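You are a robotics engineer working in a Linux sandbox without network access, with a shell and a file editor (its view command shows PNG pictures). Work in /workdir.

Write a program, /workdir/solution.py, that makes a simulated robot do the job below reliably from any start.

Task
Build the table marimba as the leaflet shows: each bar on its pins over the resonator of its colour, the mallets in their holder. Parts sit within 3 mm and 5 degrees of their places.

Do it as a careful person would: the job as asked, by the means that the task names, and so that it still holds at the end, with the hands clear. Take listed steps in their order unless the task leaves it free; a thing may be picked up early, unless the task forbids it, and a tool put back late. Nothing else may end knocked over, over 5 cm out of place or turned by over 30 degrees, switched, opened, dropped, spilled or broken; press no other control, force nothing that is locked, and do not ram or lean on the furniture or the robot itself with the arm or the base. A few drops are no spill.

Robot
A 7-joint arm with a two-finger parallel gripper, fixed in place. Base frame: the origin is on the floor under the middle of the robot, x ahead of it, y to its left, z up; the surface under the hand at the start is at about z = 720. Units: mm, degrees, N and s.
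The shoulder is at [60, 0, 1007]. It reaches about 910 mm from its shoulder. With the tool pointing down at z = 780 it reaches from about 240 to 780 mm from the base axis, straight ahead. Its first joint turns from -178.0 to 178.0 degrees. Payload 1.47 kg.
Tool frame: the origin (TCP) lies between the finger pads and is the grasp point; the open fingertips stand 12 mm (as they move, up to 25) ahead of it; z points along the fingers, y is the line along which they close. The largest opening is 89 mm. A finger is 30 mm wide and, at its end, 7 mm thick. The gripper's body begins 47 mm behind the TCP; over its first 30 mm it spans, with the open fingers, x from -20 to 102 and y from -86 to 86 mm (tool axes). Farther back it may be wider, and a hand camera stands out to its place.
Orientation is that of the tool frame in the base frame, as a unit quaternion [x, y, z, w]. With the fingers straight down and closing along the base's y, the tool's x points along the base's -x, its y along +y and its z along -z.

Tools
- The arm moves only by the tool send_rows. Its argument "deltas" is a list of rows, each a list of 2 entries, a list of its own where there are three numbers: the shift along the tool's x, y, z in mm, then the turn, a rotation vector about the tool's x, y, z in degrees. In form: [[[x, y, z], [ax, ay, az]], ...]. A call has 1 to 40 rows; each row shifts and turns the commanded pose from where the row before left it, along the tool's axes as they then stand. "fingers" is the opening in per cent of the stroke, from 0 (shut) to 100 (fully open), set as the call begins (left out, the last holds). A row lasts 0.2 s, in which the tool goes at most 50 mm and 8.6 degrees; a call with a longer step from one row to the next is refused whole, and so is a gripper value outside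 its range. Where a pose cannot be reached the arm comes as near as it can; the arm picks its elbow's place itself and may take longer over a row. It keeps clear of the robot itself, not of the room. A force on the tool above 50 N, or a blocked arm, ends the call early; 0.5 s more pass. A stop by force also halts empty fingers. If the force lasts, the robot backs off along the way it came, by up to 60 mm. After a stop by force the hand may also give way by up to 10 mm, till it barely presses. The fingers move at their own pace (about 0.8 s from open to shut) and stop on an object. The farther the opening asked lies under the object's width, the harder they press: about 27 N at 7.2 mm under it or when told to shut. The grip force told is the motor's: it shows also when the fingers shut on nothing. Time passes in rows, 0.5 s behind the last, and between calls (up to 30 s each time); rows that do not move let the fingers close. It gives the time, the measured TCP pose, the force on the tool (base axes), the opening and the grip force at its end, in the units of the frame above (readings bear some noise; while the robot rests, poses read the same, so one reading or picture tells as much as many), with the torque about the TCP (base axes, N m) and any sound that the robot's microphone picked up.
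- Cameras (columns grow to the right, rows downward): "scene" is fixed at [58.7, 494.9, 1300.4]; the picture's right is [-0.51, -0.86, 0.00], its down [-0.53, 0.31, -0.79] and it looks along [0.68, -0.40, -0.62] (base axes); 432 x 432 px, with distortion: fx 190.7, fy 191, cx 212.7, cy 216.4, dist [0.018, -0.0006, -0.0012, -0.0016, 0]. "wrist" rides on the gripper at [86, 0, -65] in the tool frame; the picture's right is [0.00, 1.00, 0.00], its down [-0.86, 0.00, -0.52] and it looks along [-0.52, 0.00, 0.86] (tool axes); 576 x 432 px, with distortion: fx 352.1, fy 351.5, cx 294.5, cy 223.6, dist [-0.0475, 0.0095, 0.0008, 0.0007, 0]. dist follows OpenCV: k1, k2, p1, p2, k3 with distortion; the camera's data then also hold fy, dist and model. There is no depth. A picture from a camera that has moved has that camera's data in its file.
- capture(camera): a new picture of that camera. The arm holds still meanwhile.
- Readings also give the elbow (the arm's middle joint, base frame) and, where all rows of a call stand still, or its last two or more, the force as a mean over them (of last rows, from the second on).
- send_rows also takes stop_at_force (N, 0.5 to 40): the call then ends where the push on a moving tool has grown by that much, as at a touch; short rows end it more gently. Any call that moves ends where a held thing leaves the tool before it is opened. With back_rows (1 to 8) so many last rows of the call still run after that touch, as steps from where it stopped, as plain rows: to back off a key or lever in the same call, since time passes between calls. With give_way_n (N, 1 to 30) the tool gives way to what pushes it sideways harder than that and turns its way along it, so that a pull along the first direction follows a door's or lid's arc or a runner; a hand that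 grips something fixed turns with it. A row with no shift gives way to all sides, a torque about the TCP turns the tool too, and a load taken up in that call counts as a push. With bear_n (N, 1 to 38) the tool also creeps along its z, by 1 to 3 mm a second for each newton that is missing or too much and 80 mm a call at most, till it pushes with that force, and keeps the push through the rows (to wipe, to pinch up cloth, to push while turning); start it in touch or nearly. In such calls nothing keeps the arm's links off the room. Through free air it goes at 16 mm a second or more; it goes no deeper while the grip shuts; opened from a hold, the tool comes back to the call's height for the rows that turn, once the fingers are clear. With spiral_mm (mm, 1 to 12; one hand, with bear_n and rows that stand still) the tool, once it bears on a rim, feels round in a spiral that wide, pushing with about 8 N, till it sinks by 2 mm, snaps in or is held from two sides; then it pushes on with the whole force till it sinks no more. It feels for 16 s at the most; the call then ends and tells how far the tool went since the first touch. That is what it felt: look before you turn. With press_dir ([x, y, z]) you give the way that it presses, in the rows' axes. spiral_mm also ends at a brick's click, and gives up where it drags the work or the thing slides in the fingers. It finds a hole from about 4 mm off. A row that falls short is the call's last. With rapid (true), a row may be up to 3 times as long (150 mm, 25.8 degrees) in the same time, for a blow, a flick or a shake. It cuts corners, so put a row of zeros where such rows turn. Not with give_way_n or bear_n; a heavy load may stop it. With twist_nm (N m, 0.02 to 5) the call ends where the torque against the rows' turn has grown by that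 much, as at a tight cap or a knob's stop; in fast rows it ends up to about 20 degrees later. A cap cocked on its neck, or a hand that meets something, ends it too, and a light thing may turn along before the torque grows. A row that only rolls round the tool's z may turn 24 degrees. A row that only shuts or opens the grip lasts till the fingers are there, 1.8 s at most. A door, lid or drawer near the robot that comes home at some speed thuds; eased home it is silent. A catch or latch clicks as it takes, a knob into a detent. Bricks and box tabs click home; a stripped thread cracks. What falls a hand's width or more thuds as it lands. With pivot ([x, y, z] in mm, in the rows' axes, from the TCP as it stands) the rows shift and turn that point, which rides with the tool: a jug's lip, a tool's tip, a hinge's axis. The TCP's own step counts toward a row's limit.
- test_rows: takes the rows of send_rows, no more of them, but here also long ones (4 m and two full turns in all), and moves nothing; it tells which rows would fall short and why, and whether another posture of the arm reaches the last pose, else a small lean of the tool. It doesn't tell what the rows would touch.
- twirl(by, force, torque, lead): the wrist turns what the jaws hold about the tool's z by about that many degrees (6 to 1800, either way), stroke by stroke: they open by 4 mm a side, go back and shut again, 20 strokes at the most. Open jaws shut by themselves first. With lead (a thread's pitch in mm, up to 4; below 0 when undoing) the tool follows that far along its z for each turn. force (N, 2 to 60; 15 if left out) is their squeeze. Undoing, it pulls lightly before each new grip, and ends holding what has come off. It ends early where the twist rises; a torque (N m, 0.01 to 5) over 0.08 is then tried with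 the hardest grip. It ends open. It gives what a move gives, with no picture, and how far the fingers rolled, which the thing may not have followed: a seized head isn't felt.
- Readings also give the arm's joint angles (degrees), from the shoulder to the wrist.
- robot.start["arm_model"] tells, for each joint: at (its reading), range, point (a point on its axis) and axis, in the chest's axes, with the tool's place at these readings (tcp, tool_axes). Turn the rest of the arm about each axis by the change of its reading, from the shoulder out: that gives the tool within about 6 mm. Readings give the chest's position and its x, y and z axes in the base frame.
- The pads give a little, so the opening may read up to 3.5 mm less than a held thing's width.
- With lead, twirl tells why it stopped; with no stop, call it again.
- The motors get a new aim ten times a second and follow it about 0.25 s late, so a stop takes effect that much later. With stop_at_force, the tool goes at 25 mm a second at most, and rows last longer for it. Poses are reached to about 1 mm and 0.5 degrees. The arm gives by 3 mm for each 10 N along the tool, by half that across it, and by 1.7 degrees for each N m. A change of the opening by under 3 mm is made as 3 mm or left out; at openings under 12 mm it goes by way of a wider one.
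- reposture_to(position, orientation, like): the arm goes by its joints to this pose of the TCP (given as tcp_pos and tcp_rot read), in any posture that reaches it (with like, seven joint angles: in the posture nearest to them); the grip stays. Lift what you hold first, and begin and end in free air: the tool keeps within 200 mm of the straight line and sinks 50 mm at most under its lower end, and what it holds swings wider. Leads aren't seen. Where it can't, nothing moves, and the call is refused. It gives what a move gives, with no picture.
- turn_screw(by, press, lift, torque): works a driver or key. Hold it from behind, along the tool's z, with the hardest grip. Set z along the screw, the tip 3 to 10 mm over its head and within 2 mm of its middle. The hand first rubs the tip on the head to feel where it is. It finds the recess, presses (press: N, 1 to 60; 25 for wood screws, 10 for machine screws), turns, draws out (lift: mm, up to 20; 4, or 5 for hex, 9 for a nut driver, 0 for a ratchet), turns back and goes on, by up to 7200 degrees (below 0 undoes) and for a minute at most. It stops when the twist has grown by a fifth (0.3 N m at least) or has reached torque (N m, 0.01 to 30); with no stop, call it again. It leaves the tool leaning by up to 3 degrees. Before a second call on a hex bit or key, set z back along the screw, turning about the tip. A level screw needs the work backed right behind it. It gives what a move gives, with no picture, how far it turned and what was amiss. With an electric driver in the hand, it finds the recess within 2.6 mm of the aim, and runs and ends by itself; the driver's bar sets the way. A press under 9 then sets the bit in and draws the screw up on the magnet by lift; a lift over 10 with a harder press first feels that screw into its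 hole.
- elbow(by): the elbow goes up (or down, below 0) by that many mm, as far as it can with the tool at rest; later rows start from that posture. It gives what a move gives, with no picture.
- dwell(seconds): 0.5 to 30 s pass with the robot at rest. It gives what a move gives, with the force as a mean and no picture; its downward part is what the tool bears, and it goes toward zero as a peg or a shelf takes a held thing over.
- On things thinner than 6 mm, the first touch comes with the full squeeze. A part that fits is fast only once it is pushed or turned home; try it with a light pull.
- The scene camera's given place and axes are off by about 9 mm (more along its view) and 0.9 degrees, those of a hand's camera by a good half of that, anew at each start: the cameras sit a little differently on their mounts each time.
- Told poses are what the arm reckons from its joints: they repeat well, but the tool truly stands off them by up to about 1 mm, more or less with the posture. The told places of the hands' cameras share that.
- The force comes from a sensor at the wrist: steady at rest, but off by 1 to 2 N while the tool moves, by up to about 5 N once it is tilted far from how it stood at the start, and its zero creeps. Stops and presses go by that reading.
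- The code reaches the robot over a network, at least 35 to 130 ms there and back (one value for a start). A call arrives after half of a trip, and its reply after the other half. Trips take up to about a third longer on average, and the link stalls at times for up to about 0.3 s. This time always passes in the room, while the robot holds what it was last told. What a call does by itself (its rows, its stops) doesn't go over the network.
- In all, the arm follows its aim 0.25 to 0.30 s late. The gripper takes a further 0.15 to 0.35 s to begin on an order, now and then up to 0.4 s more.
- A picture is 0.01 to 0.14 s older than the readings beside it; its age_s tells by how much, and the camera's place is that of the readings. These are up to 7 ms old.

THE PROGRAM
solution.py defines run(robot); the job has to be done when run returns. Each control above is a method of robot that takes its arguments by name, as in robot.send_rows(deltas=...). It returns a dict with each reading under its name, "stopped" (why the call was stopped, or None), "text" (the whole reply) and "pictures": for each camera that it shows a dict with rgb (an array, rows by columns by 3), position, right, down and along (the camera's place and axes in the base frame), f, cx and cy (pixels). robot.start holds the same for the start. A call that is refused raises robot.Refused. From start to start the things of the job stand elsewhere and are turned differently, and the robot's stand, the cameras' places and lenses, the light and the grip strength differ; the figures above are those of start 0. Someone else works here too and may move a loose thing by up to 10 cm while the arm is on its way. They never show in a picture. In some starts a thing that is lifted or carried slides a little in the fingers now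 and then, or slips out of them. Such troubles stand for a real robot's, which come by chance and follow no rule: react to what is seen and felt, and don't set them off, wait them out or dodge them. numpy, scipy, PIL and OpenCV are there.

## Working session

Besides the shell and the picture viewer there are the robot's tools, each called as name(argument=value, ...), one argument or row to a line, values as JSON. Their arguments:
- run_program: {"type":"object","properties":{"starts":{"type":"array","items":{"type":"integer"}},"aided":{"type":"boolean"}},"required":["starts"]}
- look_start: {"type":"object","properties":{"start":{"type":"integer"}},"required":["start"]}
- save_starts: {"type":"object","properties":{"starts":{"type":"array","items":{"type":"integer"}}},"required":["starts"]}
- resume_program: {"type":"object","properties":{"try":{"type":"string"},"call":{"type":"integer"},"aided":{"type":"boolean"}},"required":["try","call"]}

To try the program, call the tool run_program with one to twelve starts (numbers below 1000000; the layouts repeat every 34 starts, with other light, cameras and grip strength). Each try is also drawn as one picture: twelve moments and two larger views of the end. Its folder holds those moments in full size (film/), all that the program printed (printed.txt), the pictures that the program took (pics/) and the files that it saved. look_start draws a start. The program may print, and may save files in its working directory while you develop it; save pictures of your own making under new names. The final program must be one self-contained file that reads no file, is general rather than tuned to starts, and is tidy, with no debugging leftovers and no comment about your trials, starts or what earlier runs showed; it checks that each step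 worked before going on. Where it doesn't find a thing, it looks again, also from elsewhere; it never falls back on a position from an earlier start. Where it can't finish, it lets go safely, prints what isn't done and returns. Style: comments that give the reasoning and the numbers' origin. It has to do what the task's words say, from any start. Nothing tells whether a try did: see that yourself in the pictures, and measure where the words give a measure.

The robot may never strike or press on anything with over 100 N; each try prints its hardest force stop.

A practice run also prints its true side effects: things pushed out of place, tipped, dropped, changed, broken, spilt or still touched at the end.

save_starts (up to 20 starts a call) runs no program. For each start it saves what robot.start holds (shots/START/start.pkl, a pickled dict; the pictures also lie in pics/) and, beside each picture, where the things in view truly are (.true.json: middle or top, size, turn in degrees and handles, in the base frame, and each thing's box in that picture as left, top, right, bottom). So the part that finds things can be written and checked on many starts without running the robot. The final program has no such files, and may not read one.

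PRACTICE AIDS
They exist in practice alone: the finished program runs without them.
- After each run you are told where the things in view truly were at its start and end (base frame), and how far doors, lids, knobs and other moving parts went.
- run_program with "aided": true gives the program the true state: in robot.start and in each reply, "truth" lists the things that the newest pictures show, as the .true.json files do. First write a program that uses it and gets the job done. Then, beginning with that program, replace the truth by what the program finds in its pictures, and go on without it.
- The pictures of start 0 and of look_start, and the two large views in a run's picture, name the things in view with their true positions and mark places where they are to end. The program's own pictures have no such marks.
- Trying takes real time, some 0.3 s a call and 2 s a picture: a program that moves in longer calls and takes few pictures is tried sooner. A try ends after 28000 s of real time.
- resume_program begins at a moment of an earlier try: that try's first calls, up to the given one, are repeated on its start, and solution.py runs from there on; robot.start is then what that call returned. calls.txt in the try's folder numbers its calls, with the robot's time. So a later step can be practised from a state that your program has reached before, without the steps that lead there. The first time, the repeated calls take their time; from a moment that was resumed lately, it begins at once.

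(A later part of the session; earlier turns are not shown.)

```bash
cd /workdir; sed -n 1,330p src/g_job.py
```

```text
# --------------------------------------------------------------------------------------------------- job

# Views of the kit about the frame's origin: the camera's place, the point it looks at and its yaw. Together they
# show the tray and the table round it twice over, and the frame from four sides.
SURVEY = [((-80, 330, 450), (-60, 350, 20), 0), ((-10, 430, 400), (-30, 360, 20), 70), ((-30, 230, 370), (0, 60, 110), 90),
          ((-130, 0, 390), (20, 0, 110), 135), ((-110, 0, 410), (-150, 0, 20), 0), ((-30, -230, 370), (0, -60, 110), -90),
          ((-10, -410, 420), (-30, -340, 20), -70), ((-80, -320, 450), (-60, -340, 20), 0)]
# The same for checking the work: from both ends and from the front.
INSPECTION = [((-60, 200, 400), (0, 50, 130), 60), ((-130, 0, 390), (10, 0, 120), 135), ((-60, -250, 420), (0, -90, 130), -60)]


def viewpoint(eye, target, yaw):
    """The tool's pose that has the camera look from eye at target, the picture's top towards yaw."""
    along = unit(np.subtract(target, eye))
    right = unit(np.cross(along, rot(yaw * Z) @ X))
    return pose(eye, np.c_[right, np.cross(along, right), along]) @ inverse(MOUNT)


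class Job:
    def __init__(self, robot):
        self.robot, self.arm, self.parts = robot, Arm(robot), kit()
        self.frame = self.tray = self.leaflet = None
        self.mount_error = np.eye(4)
        self.held = self.plan = None        # the part in the fingers, and the Plan that says how it is held
        self.held_width, self.overview = 0.0, []

    # ---- what is where

    def surroundings(self):
        """The boxes of table, tray and leaflet. Till they are found, all up to 200 mm over the table counts."""
        if self.tray is None:
            return Boxes.of([(150, 1200, -700, 700, 0, TABLE_Z + 200)])
        return Boxes.join([TRAY.at(self.tray)] + ([] if self.leaflet is None else [LEAFLET.boxes.at(self.leaflet)]))

    def boxes_of(self, done, without=None):
        return Boxes.join(part.shape.boxes.at(part.at) for part in self.parts
                          if part.at is not None and part.done == done and part is not without)

    def fixed(self, without=None):
        """The boxes of what stays put: the surroundings, the frame and the parts that are built in."""
        frame = NOTHING if self.frame is None else FRAME.boxes.at(self.frame)
        return Boxes.join([self.surroundings(), frame, self.boxes_of(True, without)])

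    def things(self, without=None):
        return Boxes.join([self.fixed(without), self.boxes_of(False, without)])

    def planner(self, part):
        return Planner(self.arm, self.fixed(part), self.boxes_of(False, part), BESIDE_TRAY.at(self.tray))

    def look(self):
        data = self.robot.capture(camera="wrist")["pictures"]["wrist"]
        self.arm.compare(told_pose(data))
        return Picture(data, self.arm.opening, self.arm.mount, self.mount_error)

    def look_from(self, views):
        """Pictures from those of the views (eye, target, yaw) that the arm can take, at another yaw if need be."""
        pictures = []
        for eye, target, yaw in views:
            for twist in (0, 30, -30, 60, -60):
                try:
                    self.travel(viewpoint(eye, target, yaw + twist))
                except Trouble:
                    continue
                pictures.append(self.look())
                break
        return pictures

    def look_all_over(self, shift=(0, 0, 0), twist=0):
        return self.look_from((apply(self.tray, np.add(eye, shift)), apply(self.tray, target), yaw + twist)
                              for eye, target, yaw in SURVEY)

    def find_the_frame(self):
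        """Finds the frame from high up, then pins it down together with the camera's seat on the hand."""
        for attempt, (x, y) in enumerate(((520, 0), (520, 200), (520, -200), (400, 0), (620, 0))):
            for picture in self.look_from([((min(x, 540), y, 1270), (x, y, TABLE_Z), 0)]):
                yaws = np.arange(-30, 31, 2.5) if attempt else (-2.5, 0, 2.5)
                at, match = find_frame(picture, pose((x + 30, y, TABLE_Z)), 160, yaws)
                if match.edges > 0.8 and match.count > 150:
                    self.frame = self.tray = pose((*at[:2, 3], TABLE_Z), rot(rot_vector(at[:3, :3])[2] * Z))
                    self.leaflet = find_leaflet(self.frame, [picture])[0]
                    self.overview = [picture] + self.look_all_over()
                    fitted = calibrate(self.frame, self.overview)
                    if fitted:
                        self.frame, self.mount_error = fitted
                        self.tray = self.frame
                        at, match = find_leaflet(self.frame, self.overview)
                        self.leaflet = at if match.good else None
                        return
        raise Trouble("the frame is not to be seen")

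    def track_frame(self, pictures):
        """Measures the frame anew, as it has some 3 mm of play in the tray; what is built in goes with it.

        Seen together with a part it shares that picture's errors, and these drop out. But one picture may show few
        edges across the frame, so it takes several to tell of a larger shift.
        """
        boxes = Boxes.join([self.surroundings(), self.boxes_of(True), self.boxes_of(False)] +
                           ([self.held.shape.boxes.at(self.arm.tool @ inverse(self.plan.hold))] if self.held else []))
        searches = [(WIDE[2:], 0.3, 0.05)] + (len(pictures) > 1) * [((12, 9) + WIDE, 5, 0)]
        fits = []
        for reaches, play, bonus in searches:
            at = fit(FRAME, self.frame, pictures, boxes, reaches, (play, play, 0.5, 0.03, 0.03, play / 6))
            fits.append((Match(FRAME, at, pictures, boxes).edges + bonus, at))
        edges, at = max(fits, key=lambda pair: pair[0])
        if edges > 0.55:
            shift, vector = difference(self.frame, at)
            before, self.frame = self.frame, nudge(self.frame, shift * (1, 1, 0), vector * Z)
            for part in self.parts:
                if part.done:
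                    part.at = self.frame @ inverse(before) @ part.at

    def assign(self, sightings):
        """Gives each part the best of its sightings (part, pose, Match) that no other part has taken."""
        for part, at, _ in sorted(sightings, key=lambda sighting: -sighting[2].score):
            others = Boxes.join(other.shape.boxes.at(other.at) for other in self.parts if other.at is not None)
            others = others.pick(others.half[:, 0] > 2)         # a bar may well be on its pins
            if part.at is None and part.shape.boxes.gaps(others, at)[0] > -4:
                part.at = at

    def missing(self):
        return [part for part in self.parts if part.at is None and part is not self.held]

    def locate(self, pictures, around=None, reach=750):
        """Looks in pictures for the parts whose place isn't known."""
        if around is None:
            around = apply(self.tray, (-100, 0, 0))
            self.assign([(part, *seen) for part in self.missing()
                         for seen in packed(part, self.tray, pictures, self.things())])
        # A part that another one hides matches only once that one is known, so there are several rounds.
        wanted = None
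        while wanted != self.missing():
            wanted, things = self.missing(), self.things()
            found = {name: find(part, pictures, things, around, reach, self.places(part).goals[0])
                     for name, part in {part.name: part for part in wanted}.items()}
            self.assign([(part, *seen) for part in wanted for seen in found[part.name]])

    def look_for(self, part, around):
        """Looks for a part from two sides of where it was last, then all over from ever new places."""
        if part.at is None and around is not None:
            target = np.r_[around[:2], TABLE_Z + 30]
            inward = -unit(target * (1, 1, 0))
            far = np.linalg.norm(target[:2])
            eye = target + inward * (far - np.clip(far - 60, 430, 580)) + 370 * Z       # where the arm moves freely
            heading = np.degrees(np.arctan2(target[1], target[0]))
            pictures = self.look_from((eye + side * 70 * np.cross(Z, inward), target, heading - side * 75)
                                      for side in (1, -1))
            self.recheck(pictures, target, 250)
        for shift, twist in (((0, 0, 0), 0), ((-70, 0, 20), 25), ((50, 0, 0), -25)):
            if part.at is None:
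                self.overview = self.look_all_over(shift, twist)
                self.recheck(self.overview, None, 750)
        if part.at is None:
            raise Trouble(f"the {part.name} is not to be seen")

    def recheck(self, pictures, around, reach, closely=None):
        """Checks the loose parts that pictures should show; those that have been moved are looked for in them.

        The part to be checked closely is measured anew even if it seems to be where it was.
        """
        for part in self.parts:
            if part.at is None or part.done or (around is not None and np.linalg.norm(part.at[:3, 3] - around) > reach):
                continue
            boxes = self.things(part)
            views = nearest_views(pictures, part.at[:3, 3], boxes)
            match = Match(part.shape, part.at, views, boxes) if views else None
            if match and match.count > 25 and (part is closely or not match.confirms):
                # One picture tells height poorly, so unless it clearly says otherwise the height stays as known.
                kept = settle(part, part.at, views, boxes, (5, 5, 0.3, 0.7, 0.7, 6))
                loose = settle(part, part.at, views, boxes, reaches=(12, 9) + WIDE)
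                at, match = loose if loose[1].edges > kept[1].edges + 0.07 else kept
                if match.confirms:
                    part.at = at
                elif match.score < 0.7:
                    part.at = None
        if pictures and self.missing():
            self.locate(pictures, around, reach)

    # ---- getting about

    def load(self):
        """The boxes of the hand and of what it holds, in the tool's frame."""
        hand = hand_boxes(self.arm.opening)
        return Boxes.join([hand, self.held.shape.boxes.at(inverse(self.plan.hold))]) if self.held else hand

    def free(self, path, things, room):
        """Whether the load keeps that much room along a path, or no less than it has at the path's ends."""
        gaps = self.load().gaps(things, path)
        return gaps.min() > min(room, gaps[0] - 1, gaps[-1] - 1)

    def way_up(self, path, things, height):
        """A pose over the path's last with the load above a height, and the joints there. Nearer in, if need be."""
        last = path[-1]
        lift = max(0.0, height - self.load().lowest(last))
        for inward in (0, 50, 100, 160):
            top = nudge(last, lift * Z - inward * unit(last[:3, 3] * (1, 1, 0)))
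            line = [between(last, top, share) for share in np.linspace(0, 1, 7)]
            joints = self.arm.posture(path + line[3::3])
            if joints is not None and self.free(line, things, 6):
                return top, joints[-1]
        return None, None

    def travel(self, target, then=None):
        """Goes to a pose, over the top of all things, in a posture from which the pose then is in reach too."""
        arm, things = self.arm, self.things()
        far, turned = apart(arm.aim, target)
        ahead = [target] + ([] if then is None else [then])
        if (far < 130 and turned < 20 and all(arm.allows(arm.solve(at, arm.joints)) for at in ahead) and
                self.free([between(arm.aim, target, share) for share in np.linspace(0, 1, 8)], things, 6)):
            return self.arrive(arm.slide(target))
        # The tallest things are the mallets: 170 mm in the tray and 220 mm in their holder.
        tallest = TABLE_Z + (220 if any(part.done and part.kind == "mallet" for part in self.parts) else 170)
        for more, by_home in itertools.product((35, 90, 170), (False, True)):
            end, joints = self.way_up(ahead[::-1], things, tallest + more)
            if end is None:
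                continue
            start = self.way_up([arm.aim], things, tallest + more)[0]
            start = raised(arm.aim, max(0.0, tallest + more - self.load().lowest(arm.aim))) if start is None else start
            stops = [arm.solve(start, arm.joints), joints]
            stops[0] = arm.joints if stops[0] is None else stops[0]
            if by_home:         # a posture with the hand high and pointing down, halfway round
                stops.insert(1, (stops[0] + joints) / 2 * (1, 0, 0, 0, 0, 0, 1) + (0, -10, 0, 90, 0, 80, 0))
            arcs = [[arm.chain(one + share * (other - one))[0] for share in np.linspace(0, 1, 20)]
                    for one, other in zip(stops, stops[1:])]
            if all(self.free(arc, things, 22) for arc in arcs):
                if apart(arm.aim, start)[0] > 3:
                    self.arrive(arm.slide(start, step=40))
                tops = [arc[-1] for arc in arcs[:-1]] + [end]
                if all(arm.swing(top, stop) for top, stop in zip(tops, stops[1:])):
                    return self.arrive(apart(end, target)[0] < 0.1 or arm.slide(target, step=40))
                self.arrive(went=True)
        raise Trouble("there is no free way")

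    def check_hold(self):
        part = self.held
        if part and self.arm.opening < self.held_width - 4:
            self.held_width, part.seen = self.arm.opening, self.arm.tool[:3, 3]
            if self.held_width > 4:
                raise Trouble(f"the fingers slipped onto a thinner piece of the {part.name}")
            self.held = None
            raise Trouble(f"the {part.name} slipped out of the fingers")

    def arrive(self, went):
        """Checks a move: the part is still held, nothing was in the way, and the tool is where it should be."""
        if apart(self.arm.tool, self.arm.aim)[0] > 2:
            self.arm.send([STILL] * 3)      # it may not have come to rest yet
        self.check_hold()
        far, turned = apart(self.arm.tool, self.arm.aim)
        if far > 2 or turned > 1:       # more than the arm's usual error: it has been told something else
            self.arm.aim = self.arm.tool
        if not went or far > 6 or turned > 3:
            raise Trouble("a move was cut short")

    # ---- taking and putting

    def places(self, part):
        """The Places of a part's seat. Of twins, the first takes the farther seat unless it is at the nearer one."""
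        def nearness(other):
            return apply(inverse(self.frame), other.at[:3, 3])[0] if other.at is not None else 0

        taken = [other for other in self.parts if other.name == part.name and other.done and other is not part]
        side = -np.sign(nearness(taken[0])) if taken else 1
        if not taken and part.at is not None and apart(part.at, seats(part, self.frame, -1)[0])[0] < 15:
            side = -1
        # A tube that is in its hole slides home by itself, so fingers held aslant may let go of it early.
        drops = (0, 5, 10, 15) if part.kind == "resonator" else (0,)
        goals, rise = seats(part, self.frame, side), way_in(part) + HOVER
        point = apply(raised(goals[0], rise), lattice((-6, 6), (-6, 6), [-147])) if part.kind == "mallet" else []
        return Places(goals, drops, rise, point, True)

    def seat_near(self, part, at):
        return min(self.places(part).goals, key=lambda goal: sum(apart(goal, at)))

    def resting_places(self, part):
        """Places for laying a resonator or a mallet down on bare ground near by: first those from which a grip at
        45 degrees can take it and stand it up, then any."""
        planner, things, places = self.planner(part), self.things(part), self.places(part)
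        upright = things.pick(things.middle[:, 2] > TABLE_Z + 5)
        spots = lattice(range(-260, 41, 30), (-540, -500, -300, 300, 360, 480, 520), [0])
        spots[:, 2] = np.where((abs(spots - TRAY.middle[1]) < TRAY.half[1])[:, :2].all(1), TRAY_TOP, 0)
        handy, bare = [], []
        # Near spots come first; beside the tray, the hand might meet things that are not of the kit.
        remote = np.linalg.norm(apply(self.tray, spots) - part.at[:3, 3], axis=1) + 2 * np.maximum(abs(spots[:, 1]) - 440, 0)
        for spot in apply(self.tray, spots[remote.argsort()]):
            yaws = np.degrees(np.arctan2(spot[1], spot[0])) + np.sign(spot[1]) * np.array((-60, 60, -100, 100, 0, 180))
            lying = spread_over([spot + (0.7 - part.shape.corners[0, 0]) * Z], [rot(yaw * Z) @ rot(-90 * Y) for yaw in yaws])
            lying = [at for at in lying[part.shape.boxes.gaps(upright, lying) > 10] if self.bare(part, at)]
            bare += lying
            handy += itertools.islice((at for at in lying if planner.choose(at, part.grips, places)), 1)
            if len(handy) > 3:
                break
        rolls = [turn(np.degrees(part.shape.droop) * Y) @ turn(roll * Z) for roll in range(0, 360, 90)]
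        return [Places(np.array([at @ roll for at in poses for roll in rolls]), (0, 4, 8), 40, [], False)
                for poses in (handy, bare) if poses]

    def bare(self, part, at):
        """Whether the ground under a pose is of one level and looks plain: no edge of anything, nothing unknown."""
        ground = apply(at, lattice([part.shape.corners[0, 0]], range(-24, 25, 6), range(-int(part.shape.length) - 10, 20, 6)))
        on_tray = (abs(apply(inverse(self.tray), ground) - TRAY.middle[1]) < TRAY.half[1] + 1)[:, :2].all(1)
        views = [view for view in self.overview if view.sees(ground + Z, self.things()).all()]
        if on_tray.any() != on_tray.all() or not views:
            return False
        colours = cv2.remap(views[0].rgb, views[0].project(ground)[0][None], None, cv2.INTER_LINEAR)[0]
        tints = colours / (colours.sum(1, keepdims=True) + 1)       # shadows change the brightness alone
        return np.percentile(abs(tints - np.median(tints, 0)).max(1), 92) < 0.025

    def prepare(self, part):
        """A Plan for a part and its Places: its seat, or just a better place to take it from."""
        if part.grips is None:
            part.grips, part.spare_grips = grips(part)
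        places = self.places(part)
        plan = self.planner(part).choose(part.at, part.grips, places)
        if part.spare_grips and (plan is None or (plan.cost > 10 and not part.moves)):
            for aside in self.resting_places(part) if part.moves < 4 else []:
                other = self.planner(part).choose(part.at, part.grips + part.spare_grips, aside)
                if other and (plan is None or other.cost < plan.cost - 3):
                    return other, aside
                if plan:
                    break
        if plan is None:
            part.at = None      # it is measured anew before the next go
            raise Trouble(f"the hand finds no room to take the {part.name}")
        return plan, places

    def approach(self, part):
        """Plans a grip and brings the hand before it, till a picture from there shows the part where it was planned."""
        for _ in range(5):
            self.look_for(part, part.seen)
            part.seen, planned = part.at[:3, 3], part.at
            plan, places = self.prepare(part)
            if abs(self.arm.opening - plan.opening) > 3 and self.load().lowest(self.arm.aim) > TABLE_Z + 150:
```

```bash
cd /workdir; sed -n 330,640p src/g_job.py; cat tmp/debug.py; cat tmp/lg.sh
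```

```text
            if abs(self.arm.opening - plan.opening) > 3 and self.load().lowest(self.arm.aim) > TABLE_Z + 150:
                self.arm.fingers(plan.opening)
            self.travel(plan.path[3], plan.path[0])
            if abs(self.arm.opening - plan.opening) > 3:
                self.arm.fingers(plan.opening)
            picture = self.look()
            self.recheck([picture], part.seen, 220, part)
            if part.at is None or not Match(part.shape, part.at, [picture], self.things(part)).confirms:
                part.at = None
                continue
            far, turned = apart(planned, part.at)
            paths, cost, _ = self.planner(part).takings(part.at, plan.width, plan.hold[None])
            if far < 6 and turned < 8 and np.isfinite(cost[0]):
                return plan._replace(path=paths[0]), places
        raise Trouble(f"the {part.name} is not where it seemed to be")

    def take(self, part, plan):
        arm, grip = self.arm, plan.path[0]
        self.arrive(arm.slide(plan.path[2], grip @ pose(-35 * Z), step=20))
        # Fingertips that are to end just over something go on till they touch it: that gives the deepest hold.
        by_touch = finger_boxes(plan.width + 1).gaps(Boxes.join([self.fixed(), part.shape.boxes.at(part.at)]),
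                                                     grip @ pose(1.5 * Z))[0] < 0
        if not arm.slide(grip @ pose(2 * by_touch * Z), step=4, feel=5):
            if apply(inverse(grip), arm.tool[:3, 3])[2] < -2:
                arm.slide(plan.path[3], step=15)
                part.at = None
                raise Trouble(f"the fingers met something on their way to the {part.name}")
        # The frame is light: a part that jams in it would drag it along.
        in_frame = part.shape.boxes.gaps(Boxes.join([FRAME.boxes.at(self.frame), self.boxes_of(True)]), part.at)[0] < -2
        arm.close_gently() if in_frame else arm.fingers(0)
        # The pads give by up to 3.5 mm.
        if not plan.width - 4.5 < arm.opening < plan.width + 2.5:
            arm.fingers(plan.opening)
            arm.slide(plan.path[3], step=15)
            part.at = None
            raise Trouble(f"the fingers did not close on the {part.name} as they should")
        self.held, self.plan = part, plan._replace(hold=inverse(part.at) @ arm.aim)
        self.held_width, part.origin, part.at = arm.opening, part.at, None
        if in_frame:
            arm.draw_up(way_in(part) + 5)
        start = arm.aim
        self.arrive(arm.slide(raised(start, 6), raised(start, 16), raised(start, LIFT), step=12))

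    def sight_held(self):
        """Looks at the held part and notes how it is held. Gives the picture."""
        part, picture = self.held, self.look()
        guess, things, axes = picture.tool @ inverse(self.plan.hold), self.things(), picture.tool[:3, :3]

        def fitted(start, reaches, play, bonus=0.0):
            at = fit(part.shape, start, [picture], things, reaches, play, axes)
            return Match(part.shape, at, [picture], things, within=1.2).edges + bonus, at

        # One picture leaves depth and pitch vague, so unless it clearly says otherwise the part is as it was taken.
        firm = (0.4, 0.5, 0.4, 0.3, 0.3, 0.3)
        sliding = (6, 1, 6, 1, 8, 1)        # between flat pads it can only slide, and turn about their axis
        if part.kind == "mallet":           # a round head turns every way, but cannot slide far and still be held
            firm, sliding = (1.5, 0.5, 0.1, 3, 3, 1), (3, 0.5, 1, 8, 8, 1)
        if part.kind == "panel":            # edge on, it shows nothing of a shift along it; its weight draws it down
            firm, sliding = (0.1, 0.5, 6, 0.3, 0.1, 0.3), (0.1, 1, 6, 1, 8, 1)
        fits = [fitted(guess, (6,) + WIDE[2:] if part.kind in ("resonator", "bar", "rail") else (12, 9) + WIDE, firm, 0.07),
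                fitted(guess, (12, 9) + WIDE, sliding)]
        if max(score for score, _ in fits) < 0.75 and part.kind != "panel":
            pad = picture.tool @ pose(18 * Z)
            slips = spread_over(lattice(range(-12, 13, 3), [0], range(-15, 10, 3)),
                                [rot(by * Y) for by in np.arange(-40, 41, 2.5)])
            search = Search(part.shape, [picture], NOTHING, guess[2, 3])
            fits += [fitted(at, WIDE, sliding) for at in search.best(pad @ slips @ inverse(pad) @ guess, (0.7,) * 6)[0]]
        score, at = max(fits, key=lambda pair: pair[0])
        if score > 0.55:
            self.plan = self.plan._replace(hold=inverse(at) @ picture.tool)
        return picture

    def line_up(self, places):
        """Holds the part over its goal and checks that by sight. Gives the tool's pose with the part in its goal."""
        part = self.held
        # A part that is being stood up may have swung in the fingers: it gets a first look well above the frame.
        first_look = 80 * (angle(part.origin[:3, 2], self.plan.goal[:3, 2]) > 30 and bool(part.spare_grips))
        for higher in (first_look, 0, 0, 0, 0, 0):
            before = self.plan
            self.travel(raised(before.goal, places.rise + higher) @ before.hold, before.goal @ before.hold)
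            picture = self.sight_held()
            far, turned = apart(before.hold, self.plan.hold)
            if far > 3 or turned > 3:       # it has slid: the fingers may need other room now
                plan = self.planner(part).choose(None, [(before.width, self.plan.hold[None], np.zeros(1))], places)
                if plan is None:
                    raise Trouble(f"the {part.name} has slid too far in the fingers")
                self.plan = self.plan._replace(goal=plan.goal, drop=plan.drop)
            elif not higher:
                if places.final:
                    self.track_frame([picture])
                    self.plan = self.plan._replace(goal=self.seat_near(part, self.plan.goal))
                return self.plan.goal @ self.plan.hold
        raise Trouble(f"the {part.name} keeps sliding in the fingers")

    def start_in(self, target, depth):
        """Starts a long part into its seat. Gives the target, mended by what was felt, or None if an end stays out.

        An end that lands beside its slot or dowel makes hardly any force, since the part turns in the fingers at
        0.4 N m, but it shows in the torque. That end is rubbed about in steps of 1.5 mm, less than its play.
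        """
        arm = self.arm
        free, along, end = arm.wrench, self.plan.goal[:3, 0], np.zeros(3)
        for back, aside in ((0, 0), (1.5, 0), (0, 1.5), (0, -1.5), (1.5, -1.5), (1.5, 1.5), (3, 0)):
            tried = nudge(target, aside * np.cross(Z, end) - back * end)
            arm.slide(raised(tried, way_in(self.held) - depth), step=2)
            self.check_hold()
            force, torque = arm.wrench - free
            tipping = np.cross(Z, torque) @ along
            if force[2] < 3 and abs(tipping) < 0.15:
                return tried
            end = end if end.any() else along * np.copysign(1, tipping)
        # The ends are out of the camera's sight: the part may well stand out farther at this one than thought.
        self.plan = self.plan._replace(hold=inverse(nudge(self.plan.goal, 1.5 * end)) @ self.plan.goal @ self.plan.hold)
        return None

    def lower(self, target):
        """Lowers the held part till it touches, or is as low as it is to go. Says whether it met anything."""
        arm, drop = self.arm, self.plan.drop
        above = arm.aim[2, 3] - target[2, 3]
        end = raised(target, drop or -4)
        if above > 14:
            arm.slide(raised(target, above - 2), step=3)
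        if above - drop < 14 or arm.slide(raised(end, 10), step=4.5, feel=7):
            arm.slide(end, step=2, feel=6)
        self.check_hold()
        return arm.tool[2, 3] > end[2, 3] + 0.7

    def work_in(self, target, search):
        """Helps a part that has stuck on its way in. Says whether it is home.

        On a taper it needs only a push and a hand that gives way; on a rim the hand has to search.
        """
        arm = self.arm
        for manner in [{"give_way_n": 2}] + search * [{"spiral_mm": 3}]:
            # A part that has missed its hole stands 11 mm too high at the least.
            left = arm.tool[2, 3] - target[2, 3] - self.plan.drop
            if left > 4.5 and (self.held.kind != "mallet" or left < HOLDER_DEPTH - 2):     # a point would only skid
                arm.press(min(1.5 + left / 12, 8), **manner)
                self.check_hold()
        left = arm.tool[2, 3] - target[2, 3] - self.plan.drop
        if self.plan.drop and left < -1:
            arm.slide(raised(arm.aim, -left), step=4)
        return left < 6

    def lean(self, target):
        """Leaves a mallet as upright as it will stay: on its point it topples right across the hole's play.

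        Moving the head 7 mm aside levers the point to one wall; moving it 3.6 mm to the other side then levers the
        point to the hole's middle. The stick rests on the rim, with its own middle 2 mm off the axis.
        """
        arm = self.arm
        outward = np.copysign(1, (target[:3, 3] - apply(self.frame, HOLDER_Y * Y)) @ target[:3, 1]) * Y
        down = raised(target, arm.tool[2, 3] - target[2, 3] - 0.5)
        up = raised(down, 2)
        arm.slide(up, up @ pose(-7 * outward), up @ pose(3.6 * outward), down @ pose(3.6 * outward), step=1)

    def put(self, places):
        """Brings the held part to its goal, lets go and checks in a picture that it is there."""
        part, arm = self.held, self.arm
        for attempt in range(5):
            target = self.line_up(places)
            height = arm.aim[2, 3]
            # The panel's slant is hard to see, so one end may meet its slot some mm after the other.
            for depth in {"panel": (4, 10), "rail": (4,)}.get(part.kind, ()):
                target = None if target is None else self.start_in(target, depth)
            if target is not None:
                if not self.lower(target) and part.kind in ("panel", "rail", "bar"):
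                    arm.draw_up(height - arm.tool[2, 3])
                    raise Trouble(f"nothing bears the {part.name}, so it is not held as it seemed")
                if not places.final or self.work_in(target, attempt > 0):
                    break
            arm.draw_up(height - arm.tool[2, 3])
            self.check_hold()
            if attempt % 2:
                self.look_at_frame()
        else:
            raise Trouble(f"the {part.name} does not go in")
        if places.final and part.kind == "mallet":
            self.lean(target)
        self.let_go(self.plan.goal)
        picture = self.look()
        if not places.final:
            part.moves += 1
            self.recheck([picture], part.seen, 150, part)
            return
        self.track_frame([picture])
        part.done = self.sits(part, [picture]) or self.sits(part, self.look_at_frame())
        if not part.done:
            part.at = None
            raise Trouble(f"the {part.name} did not stay in its place")
        # With its head 5.5 mm off, a mallet's middle is 3 mm off: it is better set again.
        if part.kind == "mallet" and apart(part.at, self.plan.goal)[0] > 5.5 and part.moves < 2:
            part.done, part.moves = False, part.moves + 1

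    def sits(self, part, pictures):
        """Whether pictures show a part in its seat. It is sought at the seat's height: depth is hard to see."""
        guess = seat = self.seat_near(part, part.at)
        things, leans = self.things(part), part.kind == "mallet"
        if leans:
            guess = leanings(seat)[Search(part.shape, pictures, things, seat[2, 3]).scores(leanings(seat)).argmax()]
        at = fit(part.shape, guess, pictures, things, WIDE, (2, 2, 0.1, *[1 if leans else 0.1] * 2, 2))
        # No part has more than 2 mm of play where it meets what takes it; at a mallet's head that makes 9 mm.
        miss = np.linalg.norm(apply(at, part.shape.ends) - apply(seat, part.shape.ends), axis=1).max()
        if miss > (10 if leans else 3) or Match(part.shape, at, pictures, things, within=1.5).edges < 0.65:
            return False
        part.at = at
        return True

    def look_at_frame(self):
        pictures = self.look_from((apply(self.frame, eye), apply(self.frame, target), yaw)
                                  for eye, target, yaw in INSPECTION)
        if not pictures:
            raise Trouble("the arm finds no way to look at the frame")
        self.track_frame(pictures)
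        return pictures

    def let_go(self, at):
        """Opens the fingers a little and draws them straight up off the part, which is then at that pose."""
        part, arm, self.held = self.held, self.arm, None
        part.at, part.seen = at, at[:3, 3]
        arm.fingers(self.plan.width + LET_GO)
        start = arm.aim
        arm.slide(raised(start, 5), raised(start, 25), raised(start, 70), step=15)

    def put_back(self):
        """Sets the held part down where it was taken from. It is looked for anew before the next go."""
        part = self.held
        self.plan = self.plan._replace(goal=part.origin, drop=0)
        try:
            self.travel(raised(part.origin, LIFT) @ self.plan.hold, part.origin @ self.plan.hold)
            self.lower(part.origin @ self.plan.hold)
        except Trouble:
            if self.held:
                self.arm.slide(raised(self.arm.aim, TABLE_Z - self.load().lowest(self.arm.aim)), step=4, feel=4)
        if self.held:
            self.let_go(self.arm.aim @ inverse(self.plan.hold))
        part.at = None

    def install(self, part):
        """One go at a part. Says what went wrong, if anything."""
        try:
            self.look_for(part, part.seen)
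            if not part.done and apart(part.at, self.seat_near(part, part.at))[0] < 4:      # it has dropped right in
                part.done = self.sits(part, self.look_at_frame())
            while not part.done:
                plan, places = self.approach(part)
                self.take(part, plan)
                self.put(places)
        except Trouble as trouble:
            print(f"{part.name}: {trouble}")
            if self.held:
                self.put_back()

    def build(self):
        """Goes through the leaflet's steps. Each is checked from three sides before the next one covers it."""
        self.find_the_frame()
        self.locate(self.overview)
        resonators, panel, rails, bars, mallets = ([part for part in self.parts if part.kind == kind]
                                                   for kind in ("resonator", "panel", "rail", "bar", "mallet"))
        # Those that stand go first, the tallest first: they topple at a touch.
        resonators.sort(key=lambda part: 0 if part.at is None else -part.at[2, 3])
        for step in (resonators, panel, rails, bars[:4], bars, bars + mallets):
            for _ in range(6):
                for part in step:
                    self.install(part)
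                pictures = self.look_at_frame()
                for part in step:
                    if part.done and not self.sits(part, pictures):
                        print(f"{part.name}: it has left its place")
                        part.done, part.at = False, None
                if all(part.done for part in step):
                    break
            else:
                raise Trouble("a step of the leaflet could not be finished")

    def give_up(self):
        """Sets down what is held and takes the hand out of the way."""
        try:
            if self.held:
                self.put_back()
            self.arm.slide(raised(self.arm.aim, max(0.0, TABLE_Z + 250 - self.load().lowest(self.arm.aim))), feel=10)
        except Trouble as trouble:
            print("The hand could not be taken away:", trouble)


def run(robot):
    job = Job(robot)
    try:
        job.build()
    except Exception as trouble:        # whatever the cause, the hand must not be left holding a part
        print("Stopped:", trouble)
        job.give_up()
    left = [part.name for part in job.parts if not part.done]
    print("Not done: " + ", ".join(left) if left else "The marimba is built.")


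# ---- debugging
import time as _time, pickle as _pickle, traceback as _tb
np.set_printoptions(precision=2, suppress=True, linewidth=200)
_log = open("log.txt", "w")
_S = dict(n=0, job=None, t=_time.process_time())
def log(*a):
    j = _S["job"]
    print(f"[{j.arm.reading['time_s']:.0f}]" if j else "", *a, file=_log, flush=True)
def _wrap(cls, name, after):
    f = getattr(cls, name)
    def g(self, *a, **k):
        try:
            r = f(self, *a, **k)
        except Trouble as e:
            log("  !", name, e); raise
        after(self, r, *a, **k)
        return r
    setattr(cls, name, g)
def _d(a, b): return np.concatenate(difference(a, b))
def _init(self, r, *a): _S["job"] = self
_wrap(Job, "__init__", _init)
def _look(self, p):
    _S["n"] += 1
    st = dict(rgb=cv2.imencode(".png", p.rgb.astype(np.uint8))[1], told=p.told, focal=p.focal, centre=p.centre, dist=p.dist, opening=self.arm.opening, E=self.mount_error, mount=self.arm.mount, miss=self.arm.miss,
              aim=self.arm.aim, frame=self.frame, leaflet=self.leaflet, parts=[(q.name, q.at, q.done) for q in self.parts], held=self.held and self.held.name, hold=self.plan and self.plan.hold, goal=self.plan and self.plan.goal)
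    _pickle.dump(st, open(f"p{_S['n']:03}.pkl", "wb"))
    log("  pic", _S["n"], "lag", _d(self.arm.aim, p.tool), "q", self.arm.joints.round())
_wrap(Job, "look", _look)
_wrap(Job, "find_the_frame", lambda s, r: log("frame", s.frame[:3, 3], rot_vector(s.frame[:3, :3]), "E", _d(np.eye(4), s.mount_error), "leaflet", s.leaflet is not None and s.leaflet[:3, 3]))
_wrap(Job, "locate", lambda s, r, *a: log("  located; missing", [p.name for p in s.missing()]))
def _prep(s, r, part):
    p = r[0]
    log(part.name.upper(), part.at[:3, 3].round(), f"cost {p.cost:.1f} w{p.width:.0f}/{p.opening:.0f} tilt {tilts(p.path[0]):.0f}/{tilts(p.goal @ p.hold):.0f} drop {p.drop:.0f} final {r[1].final}", "hold", p.hold[:3, 3])
_wrap(Job, "prepare", _prep)
_wrap(Job, "approach", lambda s, r, part: log("  approach: moved", _d(s.arm.aim, r[0].path[3])))
_wrap(Job, "take", lambda s, r, *a: log("  took: width", s.arm.opening, s.arm.reading["grasp_force"], "F", s.arm.reading["force"]))
def _send(s, r, rows, **k):
    _S["sends"] = _S.get("sends", 0) + 1
    if r and "by as much as was asked" not in r: log("  stop:", r[:18] if "by as much as was asked" in r else r[:150], "F", s.reading["force"], "T", s.reading["torque"], "w", s.opening)
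    t = s.reading["text"]
    for w in ("sound", "heard", "short"):
        if w in t and not r: log("  text:", t[max(0, t.index(w) - 60):t.index(w) + 100].replace("\n", " "))
_wrap(Arm, "send", _send)
def _swing(s, r, target, joints):
    if not r or abs(s.joints - joints).max() > 25: log("  swing", r, s.reading["stopped"], joints.round(), s.joints.round())
_wrap(Arm, "swing", _swing)
_wrap(Job, "lower", lambda s, r, target: log("  lowered", _d(target, s.arm.tool), "F", s.arm.reading["force"], "T", s.arm.reading["torque"]))
_wrap(Arm, "press", lambda s, r, t, **k: log("  PRESS", k, s.tool[:3, 3], "F", s.reading["force"]))
_wrap(Job, "work_in", lambda s, r, target, search: r or log("  NOT IN", _d(target, s.arm.tool)))
_si = Job.start_in
def _start(self, target, depth):
    n = _S.get("sends", 0); r = _si(self, target, depth)
    log("  start_in" if _S["sends"] - n == 1 else "  RUBBED", depth, _S["sends"] - n - 1, r is not None and _d(target, r), "W", self.arm.wrench.ravel())
    return r
Job.start_in = _start
_sh = Job.sight_held
def _sight(self):
    h = self.plan.hold; r = _sh(self)
    m = Match(self.held.shape, r.tool @ inverse(self.plan.hold), [r], self.things(), within=1.5)
    log("  held: change", _d(inverse(h), inverse(self.plan.hold)), f"edges {m.edges:.2f} paint {m.paint:.2f} n {m.count}")
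    return r
Job.sight_held = _sight
_tf = Job.track_frame
def _track(self, pictures):
    f = self.frame; r = _tf(self, pictures)
    if self.frame is f or apart(f, self.frame)[0] > 1.0: log("  FRAME", len(pictures), _d(f, self.frame)[[0, 1, 5]], "total", _d(self.tray, self.frame)[[0, 1, 5]])
    return r
Job.track_frame = _track
def _sits(s, r, part, pictures):
    seat = s.seat_near(part, part.at); m = Match(part.shape, part.at, pictures, s.things(part), within=1.5)
    log("  sits" if r else "  NOT SITTING", part.name, len(pictures), f"edges {m.edges:.2f} n {m.count}", _d(seat, part.at))
_wrap(Job, "sits", _sits)
for _n in ("travel", "put", "line_up", "look_for"): _wrap(Job, _n, lambda *a, **k: None)
_run = run
def run(robot):
    try:
        _run(robot)
    except Exception:
        log(_tb.format_exc()); print(_tb.format_exc()[-600:])
    log("cpu", round(_time.process_time() - _S["t"]), "pictures", _S["n"])
_b = Job.build
def _build(self):
    try: _b(self)
    except Trouble: raise
    except Exception: log("Error", _tb.format_exc()); raise
Job.build = _build
#!/bin/bash
# brief log: only what is unusual
for r in "$@"; do for d in /workdir/runs/$r*; do echo "== $(basename $d) $(tail -1 $d/log.txt)"
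sed 's/  */ /g' $d/log.txt | awk '/ cost /{cur=$0; shown=0; if ($0 ~ /final False/ || $0 !~ /drop 0/ || $0 !~ /cost [0-5]\./) {sub(/ hold.*/,""); print; shown=1}; next} /PRESS|RUBBED|NOT |! (put|take|approach|find)|FRAME|stop:|text:|swing|Error|missing \[.+\]/{ if(!shown && cur!=""){c=cur; sub(/ hold.*/,"",c); print c; shown=1}; print}' | cut -c1-${W:-125} | head -${N:-40}; done; done
```

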